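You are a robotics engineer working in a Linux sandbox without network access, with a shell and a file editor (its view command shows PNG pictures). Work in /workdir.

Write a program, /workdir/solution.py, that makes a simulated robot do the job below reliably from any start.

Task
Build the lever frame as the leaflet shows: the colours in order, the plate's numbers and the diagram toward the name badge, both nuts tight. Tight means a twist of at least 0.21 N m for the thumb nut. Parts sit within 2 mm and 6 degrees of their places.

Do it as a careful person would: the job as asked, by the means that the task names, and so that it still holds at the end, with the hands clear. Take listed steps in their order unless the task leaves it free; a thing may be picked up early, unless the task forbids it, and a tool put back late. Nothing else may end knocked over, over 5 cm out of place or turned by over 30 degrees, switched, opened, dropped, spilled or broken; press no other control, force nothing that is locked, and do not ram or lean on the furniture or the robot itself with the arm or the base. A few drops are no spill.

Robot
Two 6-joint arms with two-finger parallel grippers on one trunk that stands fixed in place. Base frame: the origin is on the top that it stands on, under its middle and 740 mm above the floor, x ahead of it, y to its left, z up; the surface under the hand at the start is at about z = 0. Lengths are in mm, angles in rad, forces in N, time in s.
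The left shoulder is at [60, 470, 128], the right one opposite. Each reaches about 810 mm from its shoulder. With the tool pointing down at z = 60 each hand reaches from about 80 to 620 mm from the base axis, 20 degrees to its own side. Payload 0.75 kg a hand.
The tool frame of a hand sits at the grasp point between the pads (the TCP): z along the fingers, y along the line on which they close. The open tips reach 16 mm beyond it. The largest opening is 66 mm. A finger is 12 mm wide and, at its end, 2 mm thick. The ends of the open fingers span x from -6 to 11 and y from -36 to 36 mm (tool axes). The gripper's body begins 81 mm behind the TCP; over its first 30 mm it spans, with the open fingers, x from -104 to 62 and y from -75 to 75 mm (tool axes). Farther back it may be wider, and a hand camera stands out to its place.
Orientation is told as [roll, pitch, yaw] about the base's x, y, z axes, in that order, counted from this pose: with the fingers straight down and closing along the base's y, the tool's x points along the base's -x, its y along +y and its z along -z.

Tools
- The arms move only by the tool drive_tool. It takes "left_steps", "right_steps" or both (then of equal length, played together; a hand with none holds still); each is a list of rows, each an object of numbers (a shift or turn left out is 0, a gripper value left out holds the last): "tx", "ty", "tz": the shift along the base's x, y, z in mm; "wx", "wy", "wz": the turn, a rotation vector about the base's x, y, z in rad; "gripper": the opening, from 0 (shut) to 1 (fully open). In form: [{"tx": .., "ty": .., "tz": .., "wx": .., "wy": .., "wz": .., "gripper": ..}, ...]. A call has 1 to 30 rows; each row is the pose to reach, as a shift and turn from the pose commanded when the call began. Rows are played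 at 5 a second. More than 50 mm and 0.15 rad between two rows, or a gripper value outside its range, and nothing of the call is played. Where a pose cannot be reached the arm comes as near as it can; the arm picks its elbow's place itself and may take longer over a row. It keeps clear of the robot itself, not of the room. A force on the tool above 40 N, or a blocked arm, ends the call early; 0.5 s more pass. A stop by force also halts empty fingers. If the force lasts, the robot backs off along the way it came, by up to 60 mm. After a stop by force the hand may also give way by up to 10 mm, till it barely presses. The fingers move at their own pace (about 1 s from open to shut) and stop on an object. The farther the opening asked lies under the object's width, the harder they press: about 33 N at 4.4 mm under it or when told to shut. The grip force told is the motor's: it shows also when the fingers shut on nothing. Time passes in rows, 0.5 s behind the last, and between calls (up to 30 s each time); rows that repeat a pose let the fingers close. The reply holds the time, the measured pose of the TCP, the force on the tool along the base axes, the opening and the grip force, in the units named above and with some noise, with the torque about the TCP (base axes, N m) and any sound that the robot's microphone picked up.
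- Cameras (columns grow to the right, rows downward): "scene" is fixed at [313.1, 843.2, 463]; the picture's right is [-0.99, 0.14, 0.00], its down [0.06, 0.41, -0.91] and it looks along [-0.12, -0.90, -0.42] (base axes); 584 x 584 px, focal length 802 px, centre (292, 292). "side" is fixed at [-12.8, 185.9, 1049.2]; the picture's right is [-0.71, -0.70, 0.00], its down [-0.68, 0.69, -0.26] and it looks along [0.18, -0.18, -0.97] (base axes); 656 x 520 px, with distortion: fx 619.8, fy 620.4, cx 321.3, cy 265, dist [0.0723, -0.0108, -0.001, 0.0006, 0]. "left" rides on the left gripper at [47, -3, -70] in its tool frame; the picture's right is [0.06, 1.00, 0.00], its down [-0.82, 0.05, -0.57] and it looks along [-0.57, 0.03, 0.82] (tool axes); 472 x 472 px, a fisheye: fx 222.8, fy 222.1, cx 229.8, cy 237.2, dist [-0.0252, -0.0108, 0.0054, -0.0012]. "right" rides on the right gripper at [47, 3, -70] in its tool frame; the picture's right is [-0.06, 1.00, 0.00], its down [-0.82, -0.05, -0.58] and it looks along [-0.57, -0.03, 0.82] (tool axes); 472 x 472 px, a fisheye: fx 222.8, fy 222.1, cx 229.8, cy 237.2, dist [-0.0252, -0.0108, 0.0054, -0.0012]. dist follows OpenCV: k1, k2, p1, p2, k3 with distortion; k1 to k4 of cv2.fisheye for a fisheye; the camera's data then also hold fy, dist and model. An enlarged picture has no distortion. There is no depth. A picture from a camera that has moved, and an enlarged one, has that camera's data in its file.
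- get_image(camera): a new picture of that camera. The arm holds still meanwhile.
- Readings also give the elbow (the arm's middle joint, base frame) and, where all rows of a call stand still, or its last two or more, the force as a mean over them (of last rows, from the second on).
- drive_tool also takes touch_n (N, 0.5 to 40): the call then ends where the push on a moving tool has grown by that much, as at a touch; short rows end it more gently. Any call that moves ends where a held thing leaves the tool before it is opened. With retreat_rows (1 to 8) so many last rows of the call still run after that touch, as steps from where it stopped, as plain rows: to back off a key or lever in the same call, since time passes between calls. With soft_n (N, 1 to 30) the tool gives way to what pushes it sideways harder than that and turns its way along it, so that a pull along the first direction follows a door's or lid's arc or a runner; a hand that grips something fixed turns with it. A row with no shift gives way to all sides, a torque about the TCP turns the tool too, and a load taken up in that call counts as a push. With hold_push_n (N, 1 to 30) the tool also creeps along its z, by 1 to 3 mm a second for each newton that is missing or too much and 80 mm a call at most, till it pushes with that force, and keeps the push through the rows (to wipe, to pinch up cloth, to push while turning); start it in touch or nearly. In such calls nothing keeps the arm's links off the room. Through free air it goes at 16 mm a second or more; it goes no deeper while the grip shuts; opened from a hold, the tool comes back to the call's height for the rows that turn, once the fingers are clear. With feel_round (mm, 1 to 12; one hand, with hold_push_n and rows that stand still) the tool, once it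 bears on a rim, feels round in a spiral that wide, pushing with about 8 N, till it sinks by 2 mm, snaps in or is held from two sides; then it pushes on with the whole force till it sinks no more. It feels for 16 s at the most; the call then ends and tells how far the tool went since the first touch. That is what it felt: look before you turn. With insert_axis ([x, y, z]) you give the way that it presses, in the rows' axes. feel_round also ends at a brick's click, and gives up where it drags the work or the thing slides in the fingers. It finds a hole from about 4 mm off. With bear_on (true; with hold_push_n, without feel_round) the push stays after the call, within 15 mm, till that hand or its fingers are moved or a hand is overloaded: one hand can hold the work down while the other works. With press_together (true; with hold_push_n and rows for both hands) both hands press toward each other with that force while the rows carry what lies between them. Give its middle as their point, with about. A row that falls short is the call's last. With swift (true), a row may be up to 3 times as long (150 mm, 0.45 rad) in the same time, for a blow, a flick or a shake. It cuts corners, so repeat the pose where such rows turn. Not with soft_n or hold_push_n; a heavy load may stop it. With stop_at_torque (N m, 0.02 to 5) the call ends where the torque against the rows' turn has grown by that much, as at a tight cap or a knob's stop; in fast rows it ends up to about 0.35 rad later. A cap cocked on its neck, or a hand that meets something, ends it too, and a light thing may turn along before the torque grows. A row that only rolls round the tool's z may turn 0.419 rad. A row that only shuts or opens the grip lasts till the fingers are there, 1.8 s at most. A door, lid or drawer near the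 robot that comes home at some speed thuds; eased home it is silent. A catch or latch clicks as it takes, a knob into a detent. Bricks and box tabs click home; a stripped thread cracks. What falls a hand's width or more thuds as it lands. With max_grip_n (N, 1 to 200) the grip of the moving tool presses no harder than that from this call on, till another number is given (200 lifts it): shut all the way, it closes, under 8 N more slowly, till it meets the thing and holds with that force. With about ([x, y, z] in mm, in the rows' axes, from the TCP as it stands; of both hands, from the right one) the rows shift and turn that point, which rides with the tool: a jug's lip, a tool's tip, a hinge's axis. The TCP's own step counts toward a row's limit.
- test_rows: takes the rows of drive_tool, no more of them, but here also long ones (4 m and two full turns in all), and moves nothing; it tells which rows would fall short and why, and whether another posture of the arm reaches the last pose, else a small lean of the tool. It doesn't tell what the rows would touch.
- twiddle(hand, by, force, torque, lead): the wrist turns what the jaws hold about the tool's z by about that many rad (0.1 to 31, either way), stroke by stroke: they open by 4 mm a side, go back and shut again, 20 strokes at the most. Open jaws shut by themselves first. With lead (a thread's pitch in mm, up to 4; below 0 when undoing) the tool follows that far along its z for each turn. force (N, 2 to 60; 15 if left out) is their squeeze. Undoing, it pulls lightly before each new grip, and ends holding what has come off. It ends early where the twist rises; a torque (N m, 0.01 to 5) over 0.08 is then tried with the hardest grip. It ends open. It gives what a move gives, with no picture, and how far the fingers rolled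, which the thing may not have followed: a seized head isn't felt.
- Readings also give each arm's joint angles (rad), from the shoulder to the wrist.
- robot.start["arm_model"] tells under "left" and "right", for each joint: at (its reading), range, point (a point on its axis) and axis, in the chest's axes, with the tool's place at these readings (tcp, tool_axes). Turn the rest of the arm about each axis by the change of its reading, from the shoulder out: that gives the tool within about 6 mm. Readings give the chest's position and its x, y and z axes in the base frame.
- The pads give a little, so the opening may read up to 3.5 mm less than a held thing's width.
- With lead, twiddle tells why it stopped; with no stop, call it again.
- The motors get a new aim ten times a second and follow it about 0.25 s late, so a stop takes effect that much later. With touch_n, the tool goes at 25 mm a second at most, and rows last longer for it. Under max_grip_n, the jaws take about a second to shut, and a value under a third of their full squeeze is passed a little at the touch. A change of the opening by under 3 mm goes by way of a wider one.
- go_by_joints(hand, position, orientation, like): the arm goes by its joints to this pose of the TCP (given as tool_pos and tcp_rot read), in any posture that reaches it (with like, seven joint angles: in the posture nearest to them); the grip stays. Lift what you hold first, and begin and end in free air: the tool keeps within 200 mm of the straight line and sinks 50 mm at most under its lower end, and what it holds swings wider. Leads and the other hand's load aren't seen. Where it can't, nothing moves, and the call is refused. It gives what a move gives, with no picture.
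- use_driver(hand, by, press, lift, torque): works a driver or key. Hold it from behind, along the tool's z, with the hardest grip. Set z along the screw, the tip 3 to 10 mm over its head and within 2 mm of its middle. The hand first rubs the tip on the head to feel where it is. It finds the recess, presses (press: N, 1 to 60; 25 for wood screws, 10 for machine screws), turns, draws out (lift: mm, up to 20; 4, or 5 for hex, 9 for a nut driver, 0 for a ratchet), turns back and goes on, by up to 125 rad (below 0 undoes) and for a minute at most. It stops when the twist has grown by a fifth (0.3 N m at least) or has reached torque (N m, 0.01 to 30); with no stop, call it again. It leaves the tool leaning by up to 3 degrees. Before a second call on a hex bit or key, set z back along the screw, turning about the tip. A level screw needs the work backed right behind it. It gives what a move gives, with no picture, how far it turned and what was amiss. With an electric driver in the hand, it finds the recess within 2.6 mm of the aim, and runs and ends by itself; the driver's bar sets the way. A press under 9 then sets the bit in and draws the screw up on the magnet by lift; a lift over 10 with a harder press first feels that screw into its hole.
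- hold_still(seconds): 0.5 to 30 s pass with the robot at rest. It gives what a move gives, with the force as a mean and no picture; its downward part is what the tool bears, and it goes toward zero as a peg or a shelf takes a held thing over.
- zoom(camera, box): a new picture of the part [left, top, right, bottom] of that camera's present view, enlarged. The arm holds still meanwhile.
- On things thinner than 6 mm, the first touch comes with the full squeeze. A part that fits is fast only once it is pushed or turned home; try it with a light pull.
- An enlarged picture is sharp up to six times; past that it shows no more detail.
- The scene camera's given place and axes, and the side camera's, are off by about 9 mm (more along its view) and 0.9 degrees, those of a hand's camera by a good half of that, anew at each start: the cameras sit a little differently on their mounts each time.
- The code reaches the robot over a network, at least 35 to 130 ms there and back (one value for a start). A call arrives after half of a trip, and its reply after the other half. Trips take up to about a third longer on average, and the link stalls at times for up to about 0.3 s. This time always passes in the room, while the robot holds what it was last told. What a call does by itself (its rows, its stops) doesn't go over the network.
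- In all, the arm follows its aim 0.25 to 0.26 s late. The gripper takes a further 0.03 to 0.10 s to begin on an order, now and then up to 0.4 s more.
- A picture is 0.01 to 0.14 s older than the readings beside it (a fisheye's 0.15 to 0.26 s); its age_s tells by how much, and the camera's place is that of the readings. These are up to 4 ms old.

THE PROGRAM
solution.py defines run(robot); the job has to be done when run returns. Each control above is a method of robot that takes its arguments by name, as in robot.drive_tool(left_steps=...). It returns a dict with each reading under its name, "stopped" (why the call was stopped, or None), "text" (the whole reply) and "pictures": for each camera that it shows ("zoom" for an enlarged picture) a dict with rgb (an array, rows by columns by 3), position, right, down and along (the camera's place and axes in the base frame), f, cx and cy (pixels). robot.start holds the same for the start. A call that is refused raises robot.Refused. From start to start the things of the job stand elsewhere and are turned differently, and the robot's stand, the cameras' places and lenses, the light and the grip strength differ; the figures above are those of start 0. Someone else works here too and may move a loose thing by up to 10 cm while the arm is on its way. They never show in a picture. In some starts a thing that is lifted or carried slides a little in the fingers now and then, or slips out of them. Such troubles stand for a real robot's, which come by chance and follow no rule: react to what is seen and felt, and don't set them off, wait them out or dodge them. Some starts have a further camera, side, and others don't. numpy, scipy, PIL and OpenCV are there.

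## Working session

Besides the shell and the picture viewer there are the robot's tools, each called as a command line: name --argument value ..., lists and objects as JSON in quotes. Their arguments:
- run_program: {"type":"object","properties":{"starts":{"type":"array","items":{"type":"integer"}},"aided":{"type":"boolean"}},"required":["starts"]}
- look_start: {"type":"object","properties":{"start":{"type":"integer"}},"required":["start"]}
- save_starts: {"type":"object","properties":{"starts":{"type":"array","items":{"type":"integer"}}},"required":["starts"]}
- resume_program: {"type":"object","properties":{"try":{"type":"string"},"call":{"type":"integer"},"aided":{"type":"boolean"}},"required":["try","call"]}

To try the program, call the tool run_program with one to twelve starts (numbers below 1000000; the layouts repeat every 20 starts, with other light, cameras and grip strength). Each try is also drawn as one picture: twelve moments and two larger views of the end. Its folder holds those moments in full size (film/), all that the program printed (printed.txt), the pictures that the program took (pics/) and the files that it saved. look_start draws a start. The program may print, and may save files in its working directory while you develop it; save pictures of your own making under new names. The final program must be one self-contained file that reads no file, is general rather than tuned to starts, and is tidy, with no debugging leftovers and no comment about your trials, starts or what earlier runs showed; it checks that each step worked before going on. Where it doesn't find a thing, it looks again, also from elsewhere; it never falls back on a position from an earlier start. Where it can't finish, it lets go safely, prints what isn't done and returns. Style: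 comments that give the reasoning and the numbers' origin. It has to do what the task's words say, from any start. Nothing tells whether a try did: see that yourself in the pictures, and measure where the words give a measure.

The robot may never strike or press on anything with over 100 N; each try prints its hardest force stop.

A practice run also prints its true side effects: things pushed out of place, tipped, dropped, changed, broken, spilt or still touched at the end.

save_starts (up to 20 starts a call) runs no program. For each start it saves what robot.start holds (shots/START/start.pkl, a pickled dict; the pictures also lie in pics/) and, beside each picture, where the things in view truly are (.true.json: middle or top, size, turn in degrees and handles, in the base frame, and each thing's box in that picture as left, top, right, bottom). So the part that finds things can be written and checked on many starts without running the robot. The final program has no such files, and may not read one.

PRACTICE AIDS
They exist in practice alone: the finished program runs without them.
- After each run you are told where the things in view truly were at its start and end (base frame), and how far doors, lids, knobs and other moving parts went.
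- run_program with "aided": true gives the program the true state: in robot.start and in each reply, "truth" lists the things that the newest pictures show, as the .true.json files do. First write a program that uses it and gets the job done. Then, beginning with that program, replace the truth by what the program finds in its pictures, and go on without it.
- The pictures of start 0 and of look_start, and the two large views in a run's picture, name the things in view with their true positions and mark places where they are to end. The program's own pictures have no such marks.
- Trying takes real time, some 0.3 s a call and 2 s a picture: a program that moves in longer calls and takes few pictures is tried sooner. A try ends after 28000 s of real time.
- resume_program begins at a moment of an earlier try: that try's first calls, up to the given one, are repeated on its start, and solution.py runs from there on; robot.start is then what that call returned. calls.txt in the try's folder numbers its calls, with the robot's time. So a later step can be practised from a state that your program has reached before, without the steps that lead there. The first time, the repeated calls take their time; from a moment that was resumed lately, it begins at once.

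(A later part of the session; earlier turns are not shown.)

```bash
cd /workdir && cat src/p7_steps.py; cat src/hooks.py; cat build.py; cat src/dev_a.py
```

```text
# ----------------------------------------------------------------------------------------------
# The leaflet's steps
# ----------------------------------------------------------------------------------------------

PLATE_Z = SLAB_TOP + PILLAR_TOP
NUT_Z = PLATE_Z + PLATE_TOP
HANDLE_TOP = SLAB_TOP + LEVER_TOP
STAR = np.arange(7) * 6 * np.pi / 7
THREAD_START = 65.0             # a nut slides this far down its stud before the thread takes it
LEDGE = 57.5                    # under its thread the stud is thicker, and a hole can catch there
STROKE = np.pi / 6              # either way; any farther and the fingers meet the end lever
# The wrist's own friction reads as 0.02 to 0.07 N m, and the hardest grip slips at 0.35 to 0.5.
SEATED = 0.135                  # N m: more than a free nut takes
TIGHT = 0.33                    # N m: the 0.21 asked, that friction, and twice the reading's noise


class Job(Handling):
    def dip_in(self, arm, eye, part, seat, corner, mouth, lean, way):
        """Sockets and groove have under 0.5 mm of play and no chamfer, and the arm is good to 1 mm.
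        So the part leans, dips its lowest corner in, slides it into the mouth's corner, and stands up.

        way: the corner's places, in mm inward of and above the mouth's corner, and the lean's share."""
        inward, mark = -np.sign(corner), apply(seat, mouth)

        def at(x, y, z, share):
            dipped = pose(np.add(mouth, [x * inward[0], y * inward[1], z]), share * np.radians(lean))
            return self.base.pose @ seat @ dipped @ pose(np.negative(corner)) @ self.hold(arm)

        self.travel(arm, at(*way[0]))
        if eye is not arm:
            self.travel(eye, self.base.pose @ pose((-60, -85, 225), (0.7, 0, 0)) @ hand_at(0, 0, 0, QUARTER), WIDEST)
            self.sight(arm, mark, eye)
        for _ in range(4):
            arm.move(at(2, 2, 9, 1), pace=10)
            self.sight(arm, mark, eye)
            arm.move(at(2, 2, 3, 1), pace=5)
            arm.settle(at(2, 2, 3, 1), 0.8, apply(part.local, corner), turn=0.015 if eye is arm else 0.008)
            arm.move(*[at(*place) for place in way[1:]], at(-0.5, -0.5, -mouth[2] - 0.5, 0),
                     touching=True, pace=1.5)
            self.sight(arm, mark, eye)
            say('SEAT', part.name, np.round(xyzw(inverse(self.base.pose @ seat) @ part.pose), 1))
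            if self.height(part) < SLAB_TOP + 6:            # on the rim it would be 12 mm up
                self.let_go(arm, 9, 50)
                return self.confirm(eye, part, seat, 4)
            arm.move(at(0, 0, 6, 0), touching=True, pace=5)
        raise Trouble(f"the {part.name} does not go in")

    def set_lever(self, lever, x):
        self.fetch(self.left, lever)
        way = [(12, 0, 24, 0.5), (2, 2, -2.5, 1), (-2, -2, -5, 1), (-1.5, -1.5, -9, 0.5)]
        self.dip_in(self.left, self.left, lever, standing(x, ROW_Y, SLAB_TOP), (-9, -22, 0),
                    (-9.3, -22.3, GRID_TOP - SLAB_TOP), (3, -4.5, 0), way)

    def set_diagram(self, diagram):
        """The hand that holds the diagram sees it edge-on, so the other one watches from the front.
        It swings in the fingers if its foot drags, so it goes to one wall after the other."""
        self.fetch(self.right, diagram)
        way = [(2, 0, 24, 0.5), (3, 2, -2.5, 1), (3, -2, -4, 1), (2, -0.3, -5, 1), (-2, -0.3, -6, 1),
               (-2, -0.5, -9, 0.9)]
        self.dip_in(self.right, self.left, diagram, standing(0, GROOVE_Y, SLAB_TOP), (80, 6, 0),
                    (80.4, 6.4, GROOVE_TOP - SLAB_TOP), (-6, 3, 0), way)

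    def over(self, arm, axis):
        """A function that gives the hand's pose for the held part at a height on this axis of the base."""
        return lambda z, x=0, y=0: self.base.pose @ axis @ pose((x, y, z)) @ self.hold(arm)

    def push_past(self, arm, axis, height, radii):
        """Lowers the held part past a height at which it can catch, and returns whether it went.

        If it catches, it is stirred in a star, which crosses the middle from all sides."""
        part, at = self.load(arm), self.over(arm, axis)
        for radius in radii:
            star = [at(height - 4, radius * np.cos(a), radius * np.sin(a)) for a in STAR if radius]
            arm.move(*star, at(height - 7.5), touching=True, pace=1.7)
            self.sight(arm)
            say('PAST', height, radius, np.round(xyzw(inverse(self.base.pose @ axis) @ part.pose), 1), round(self.height(part) - height, 1))
            if self.height(part) < height - 2.5:
                return True
        return False

    def slip_on(self, arm, axis, top, mark, lookout):
        """Lines the held part's holes up over what ends at height top, and slips it on.

        lookout: how far above and beside that the part is while the camera takes aim."""
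        part, at = self.load(arm), self.over(arm, axis)
        for _ in range(5):
            arm.move(at(top + lookout[0], lookout[1]), pace=10)
            self.sight(arm, mark)
            arm.move(at(top + 3), pace=5)
            arm.settle(at(top + 3), 0.5, part.local[:3, 3], turn=0.006 if part.shape is PLATE else 0.015)
            say('over', np.round(xyzw(inverse(self.base.pose @ axis) @ part.pose), 1))
            if self.push_past(arm, axis, top, (0, 2.5)):
                return
            arm.move(at(top + 6), touching=True, pace=5)
        raise Trouble(f"the {part.name} does not slip on")

    def pass_ledge(self, arm, axis):
        if not self.push_past(arm, axis, LEDGE, (0, 1.5, 2.5, 3.5)):
            raise Trouble(f"the {self.load(arm).name} catches on a stud")

    def stud(self, side):
        """The hand that works at a stud, and the stud's axes: its camera goes on the outer side."""
        arm = self.right if side > 0 else self.left
        return arm, standing(side * STUD_X, ROW_Y, 0, np.pi * (side > 0))

    def put_on_stud(self, part, side):
        arm, stud = self.stud(side)
        self.fetch(arm, part)
        self.travel(arm, self.over(arm, stud)(STUD_TOP + 32, 12))
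        # From 20 mm above and 12 mm aside, the camera sees the stud's top past the part.
        self.slip_on(arm, stud, STUD_TOP, apply(stud, (0, 0, STUD_TOP)), (20, 12))

    def set_pillar(self, pillar, side):
        arm, stud = self.stud(side)
        self.put_on_stud(pillar, side)
        self.pass_ledge(arm, stud)
        arm.move(self.over(arm, stud)(SLAB_TOP - 1), touching=True, pace=4)
        self.let_go(arm, 12, 45)
        self.confirm(arm, pillar, raised(stud, SLAB_TOP), 5)

    def threaded(self, plate):
        """Whether some of the levers stand in the plate's slots."""
        place = inverse(self.base.pose) @ plate.pose
        return (np.hypot(place[0, 3], place[1, 3] - ROW_Y) < 12 and abs(yaw_of(place)) < 0.1
                and PLATE_Z - 5 < heights(PLATE, place).min() < HANDLE_TOP - 3)

    def slide_down(self, arm, axis, lowest):
        """A plate that rubs on the levers swings in the fingers and jams, so it goes down in stages,
        and is made level and lined up again before each."""
        plate, at = self.load(arm), self.over(arm, axis)
        for _ in range(10):
            height = self.height(plate)
            if height < lowest + 5:
                return
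            arm.settle(at(height - 1), 0.7, plate.local[:3, 3], height=3, turn=0.008, tries=3)
            arm.move(at(max(height - 15, lowest)), touching=True, pace=3)
            self.sight(arm)
            say('SLIDE', np.round(xyzw(inverse(self.base.pose @ axis) @ plate.pose), 1), round(self.height(plate), 1))
        raise Trouble("the plate sticks on the levers")

    def set_plate(self, plate):
        row = standing(0, ROW_Y, 0)
        handles = row @ pose((0, 1.5, 0))       # the middle of the levers' handles and catches
        if self.threaded(plate):                # a try has failed: take it near its higher end
            side = np.sign(plate.pose[2, 0]) or 1
            arm = self.stud(side)[0]
            self.grasp(arm, plate, hand_at(side * 95, 0, TIPS - 2, np.pi * (side > 0)), 50, WIDEST)
            self.sight(arm)
        else:
            side, arm = 1, self.right
            self.fetch(arm, plate)
            self.travel(arm, self.over(arm, handles)(HANDLE_TOP + 22, 0, -30))      # not to hide the base
            self.sight(arm, (STUD_X, ROW_Y, STUD_TOP))
        try:
            if self.height(plate) > HANDLE_TOP - 3:
                self.slip_on(arm, handles, HANDLE_TOP, None, (9, 0))
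            self.slide_down(arm, handles, STUD_TOP + 12)
            if self.height(plate) > STUD_TOP - 3:
                self.slip_on(arm, row, STUD_TOP, (side * STUD_X, ROW_Y, STUD_TOP), (8, 0))
            self.pass_ledge(arm, row)
        except Trouble:
            if self.threaded(plate):            # pulled up askew, it would jam and lift the frame
                self.let_go(arm, 12, 0)
                self.forget(plate, fell=True)
            raise
        self.let_go(arm, 12, 95)
        self.confirm(arm, plate, raised(row, PLATE_Z), 3)

    def set_nut(self, nut, side):
        arm, stud = self.stud(side)
        place = inverse(self.base.pose @ stud) @ nut.pose
        if nut.carrier in self.arms or np.linalg.norm(place[:2, 3]) > 5 or place[2, 3] > STUD_TOP - 3:
            self.put_on_stud(nut, side)
            self.let_go(arm, 11, 0)
            z = THREAD_START
        else:                                   # its thread may have taken, so it is not pulled off
            z = np.clip(place[2, 3], NUT_Z, THREAD_START)
            self.park(self.other(arm))
            above = self.base.pose @ stud @ raised(HOLDS[NUT][0], z + 25)
            self.travel(arm, self.in_the_clear(arm, above, 39), 39)
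            arm.move(above, pace=10)
        self.tighten(arm, nut, stud, z + self.confirm(arm, nut, raised(stud, z), 4))

    def tighten(self, arm, nut, stud, z):
        """Runs the nut down with a light grip, which slips when it is home, and then tightens it.

        With a pitch of 1.25 mm it takes some 40 strokes; after every ten the hand takes aim anew."""
        def at(turn, height):
            return self.base.pose @ stud @ standing(0, 0, height, turn) @ hand_at(PAD_X - 0.5, 0, TIPS)

        def run_down(tips):
            """Up to ten light strokes; whether the twist rose beyond the wrist's own friction."""
            aim = tips
            for _ in range(10):
                arm.twist(at(-STROKE, aim), grip=0, squeeze=12)
                say('   s', arm.torque, arm.gap, np.round(xyzw(inverse(at(-STROKE, tips)) @ arm.pose), 1))
                if arm.gap < 24:
                    raise Trouble("the nut is not between the fingers")
                if arm.torque > SEATED:
                    return True
                aim += 0.4 * difference(at(-STROKE, tips), arm.pose)[2]     # the hand creeps
                arm.twist(at(STROKE, aim), grip=39)
            return False

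        def pull_tight(tips):
            """One stroke with the hardest grip, in steps that add 0.07 N m once the nut is seated."""
            for turn in np.arange(STROKE, -STROKE, -0.05):
                before = arm.torque
                arm.twist(at(turn, tips), grip=0 if turn == STROKE else None)
                say('   t', round(np.degrees(turn)), arm.torque, arm.gap, np.round(xyzw(inverse(at(turn, tips)) @ arm.pose), 1))
                if (before + arm.torque) / 2 > TIGHT:
                    return True
            return False

        home = False
        for _ in range(16):
            tips = max(z, NUT_Z + 4)
            arm.move(at(STROKE, tips), pace=5, grip=39)
            arm.settle(at(STROKE, tips), 0.7)
            felt = (pull_tight if home else run_down)(tips)
            arm.grip(39)
            if home and felt:
                arm.move(raised(at(0, tips), 25), pace=10)
                return self.confirm(arm, nut, raised(stud, NUT_Z), 3)
            arm.twist(at(0, tips))
            sunk = -self.confirm(arm, nut, raised(stud, z), 4)
            z -= sunk
            say('nut z', round(z, 1))
            # The light grip may slip over the nut's corners unfelt, so its height counts as well:
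            # ten strokes take a free nut down by 1.6 mm.
            home = not home and (felt or z < NUT_Z + 1.2 or sunk < 0.7)
        raise Trouble("the nut does not get tight")

    def take_stock(self):
        if self.base not in self.known:
            self.survey()
        self.known = [self.base]                # on a second try, one part may have passed for another
        self.find(self.levers)
        self.find([self.diagram, self.plate] + self.pillars + self.nuts)

    def steps(self):
        """What the leaflet shows, in its order: each step's name, its method, the part and its place."""
        steps = [(f"the {lever.name}", self.set_lever, lever, x) for lever, x in zip(self.levers, SOCKET_X)]
        sides = (("left", -1), ("right", 1))
        for parts in (self.pillars, self.nuts):
            parts.sort(key=lambda part: -part.pose[1, 3])
        steps += [(f"the {name} pillar", self.set_pillar, p, side) for p, (name, side) in zip(self.pillars, sides)]
        steps += [("the plate", self.set_plate, self.plate)]
        steps += [(f"the {name} nut", self.set_nut, n, side) for n, (name, side) in zip(self.nuts, sides)]
        return steps + [("the diagram", self.set_diagram, self.diagram)]

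    def manage(self, step, *arguments, tries=6):
        """Tries a step again and again, and returns whether it worked."""
        failed = 0
        while failed < tries:
            try:
                if failed and arguments:
                    self.recover(arguments[0])
                step(*arguments)
                return True
            except (Trouble, self.robot.Refused, np.linalg.LinAlgError) as trouble:
                print("Setback:", trouble)
                say('TROUBLE', trouble, report(self, *arguments[:1]))
                failed += 3 if isinstance(trouble, Lost) else 1     # that was many looks already
        return False

    def withdraw(self):
        """Leaves both hands empty and clear of the work."""
        def empty(arm):
            self.free_fingers(arm)
            if self.load(arm):
                self.set_down(arm, None)

        for step, arm in itertools.product((empty, self.park), self.arms):
            self.manage(functools.partial(step, arm), tries=2)


def run(robot):
    job = Job(robot)
    stocked = job.manage(job.take_stock)
    steps = job.steps()
    while stocked and steps and job.manage(*steps[0][1:]):
        print("Fitted:", steps.pop(0)[0])
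    job.withdraw()
    print("Not done: " + ", ".join(step[0] for step in steps) if steps else "The lever frame is built.")
# ---- development hooks ----
import pickle, base64, zlib, time, os, traceback
np.set_printoptions(precision=2, suppress=True, linewidth=170)
LOG = dict(fits=[], moves=[], looks=[], truth=[], notes=[], replies=[], pics=[])
T0, CAP = [time.time()], [3600]
class Spy:
    def __init__(s, robot, n=0):
        s.r, s.n, s.start, s.Refused, s.t, s.truth = robot, n, robot.start, robot.Refused, 0, {}
        s.see(robot.start)
    def see(s, out):
        s.t = out.get('time', s.t)
        tr = out.get('truth')
        if tr:
            LOG['truth'].append((s.n, tr))
    def __getattr__(s, name):
        if name.startswith('__'): raise AttributeError(name)
        def call(**k):
            if time.time() - T0[0] > CAP[0]: raise RuntimeError('real-time cap')
            out = getattr(s.r, name)(**k); s.n += 1; s.see(out)
            for c, p in (out.get('pictures') or {}).items(): p['call'] = s.n; p['cam'] = c; LOG['pics'].append(s.n)
            if name not in ('zoom', 'get_image'):
                LOG['replies'].append((s.n, name, {a: b for a, b in k.items() if 'steps' not in a}, {a: b for a, b in out.items() if a not in ('pictures', 'truth', 'arm_model')}))
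            return out
        return call
SPY = [None]
def shape_name(shape):
    return next((k for k, v in globals().items() if v is shape), None) or shape
def light(v):
    return ({k: x for k, x in v.lens.items() if k != 'rgb'}, v.camera, v.blockers)
_fit = fit
def fit(views, shape, guess, spread, blockers=NOTHING, pivot=(0, 0, 0), starts=4):
    f = _fit(views, shape, guess, spread, blockers, pivot, starts)
    name = shape_name(shape)
    LOG['fits'].append(dict(views=[light(v) for v in views], shape=name if isinstance(name, str) else dict(name.__dict__), guess=guess, spread=spread, blockers=blockers, pivot=pivot, starts=starts,
                            pose=f.pose, support=f.support, count=f.count, weakest=f.weakest, information=f.information, n=SPY[0].n))
    return f
_move = Arm.move
def move(self, *a, **k):
    before = self.joints
    try: return _move(self, *a, **k)
    finally: LOG['moves'].append(dict(n=SPY[0].n, side=self.side, before=before, goal=self.goal, joints=self.joints, aim=self.solve(self.aim, self.joints), heading=self.heading, sag=self.sag, k=k,
                                      off=difference(self.pose, self.forward(self.goal + self.offsets)[0]), tool=self.pose))
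Arm.move = move
_look = Arm.look
def look(self, points=None):
    v = _look(self, points)
    LOG['looks'].append(dict(n=SPY[0].n, side=self.side, view=light(v), joints=self.joints, gap=self.gap, tool=self.pose, mount=self.mount, offsets=self.offsets))
    return v
Arm.look = look
def freeze(o):
    if isinstance(o, Spy): return ('@spy',)
    if isinstance(o, Shape): return ('@shape', shape_name(o))
    if isinstance(o, dict): return {k: freeze(v) for k, v in o.items()}
    if isinstance(o, list): return [freeze(v) for v in o]
    if isinstance(o, tuple): return ('@tuple', [freeze(v) for v in o])
    if type(o).__name__ in ('Arm', 'Job', 'Part', 'Fit'): return ('@obj', type(o).__name__, id(o), freeze(o.__dict__))
    if isinstance(o, np.ndarray) and o.dtype == np.uint8: return np.zeros_like(o)
    return o
def thaw(o, seen):
    if isinstance(o, tuple) and o and isinstance(o[0], str) and o[0][:1] == '@':
        if o[0] == '@spy': return SPY[0]
        if o[0] == '@tuple': return tuple(thaw(o[1], seen))
        if o[0] == '@shape': return globals()[o[1]]
        if o[2] not in seen:
            seen[o[2]] = x = object.__new__(globals()[o[1]]); x.__dict__.update(thaw(o[3], seen))
        return seen[o[2]]
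    if isinstance(o, dict): return {k: thaw(v, seen) for k, v in o.items()}
    if isinstance(o, list): return [thaw(v, seen) for v in o]
    return o
def checkpoint(job, name):
    SPY[0].hold_still(seconds=0.5)
    pickle.dump((SPY[0].n, freeze(job)), open(f'ck_{name}.pkl', 'wb')); say('checkpoint', name)
def restore():
    SPY[0].n, state = pickle.loads(zlib.decompress(base64.b64decode(CKPT)))
    job = thaw(state, {}); JOB.append(job)
    for p in job.levers + job.pillars + job.nuts + [job.base, job.plate, job.diagram]: p.__dict__.setdefault('fell', False); p.__dict__.setdefault('width', 0)
    job.parts = job.levers + job.pillars + job.nuts + [job.plate, job.diagram]
    for a in job.arms: a.__dict__.setdefault('bias', np.zeros(3))
    return job
def say(*a):
    with open('say.txt', 'a') as f: print(f'[{SPY[0].n} {SPY[0].t:.0f}s]', ' '.join(str(x) for x in a).replace('np.float64', '').replace('  ', ' ').replace('  ', ' '), file=f)
def xyzw(m): return np.r_[m[:3, 3], np.degrees(turn_of(m))]
JOB = []
_init = Bench.__init__
def init(self, robot): JOB.append(self); _init(self, robot)
Bench.__init__ = init
_run = globals().get('run')
def run(robot):
    SPY[0] = Spy(robot); t = T0[0] = time.time()
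    try: experiment(SPY[0])
    except Exception:
        traceback.print_exc(limit=-3, file=__import__('sys').stdout)
        if JOB: pickle.dump((SPY[0].n, freeze(JOB[-1])), open('ck_fail.pkl', 'wb'))
    finally:
        pickle.dump(LOG, open('log.pkl', 'wb')); print('calls', SPY[0].n, 'time', SPY[0].t, 'real', round(time.time() - t))

def truth_now(word):
    seen = {}
    for n, tr in LOG['truth'][-3:]:
        for t in tr:
            if word in t['name']: seen[(t['name'], *np.round(t['centre'], -1))] = t
    return [(t['centre'], t['yaw'], t['tilt']) for t in seen.values()]
def report(job, part=None):
    if part is None: return ''
    checkpoint(job, 'trouble%d' % SPY[0].n)
    return 'thought', np.round(xyzw(part.pose)), 'true', truth_now(part.name.split()[0]), 'base', truth_now('base')
_manage = Job.manage
def manage(self, step, *a, **k):
    if a: say('STEP', step.__name__, a[0].name)
    ok = _manage(self, step, *a, **k)
    if ok and a and (a[0] in (self.levers[-1], self.pillars[-1], self.plate, self.nuts[-1])): checkpoint(self, a[0].name.split()[-1])
    return ok
Job.manage = manage
"""python3 build.py            -> final solution.py
   python3 build.py X [ckpt]   -> dev build with hooks + src/dev_X.py (ckpt: a pickle to embed as CKPT)"""
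import sys,glob,base64,zlib
parts=[open(f).read() for f in sorted(glob.glob('/workdir/src/p[0-9]*.py'))]
if len(sys.argv)>1:
    parts.append(open('/workdir/src/hooks.py').read())
    if len(sys.argv)>2: parts.append('CKPT=%r\n'%base64.b64encode(zlib.compress(open(sys.argv[2],'rb').read())))
    parts.append(open(f'/workdir/src/dev_{sys.argv[1]}.py').read())
src='\n'.join(parts); compile(src,'solution.py','exec'); open('/workdir/solution.py','w').write(src); print(len(src.splitlines()),'lines')
def experiment(robot):
    _run(robot)
```

```bash
cd /workdir && python3 build.py a && cp -r src src_old5
```

```text
2025 lines
```

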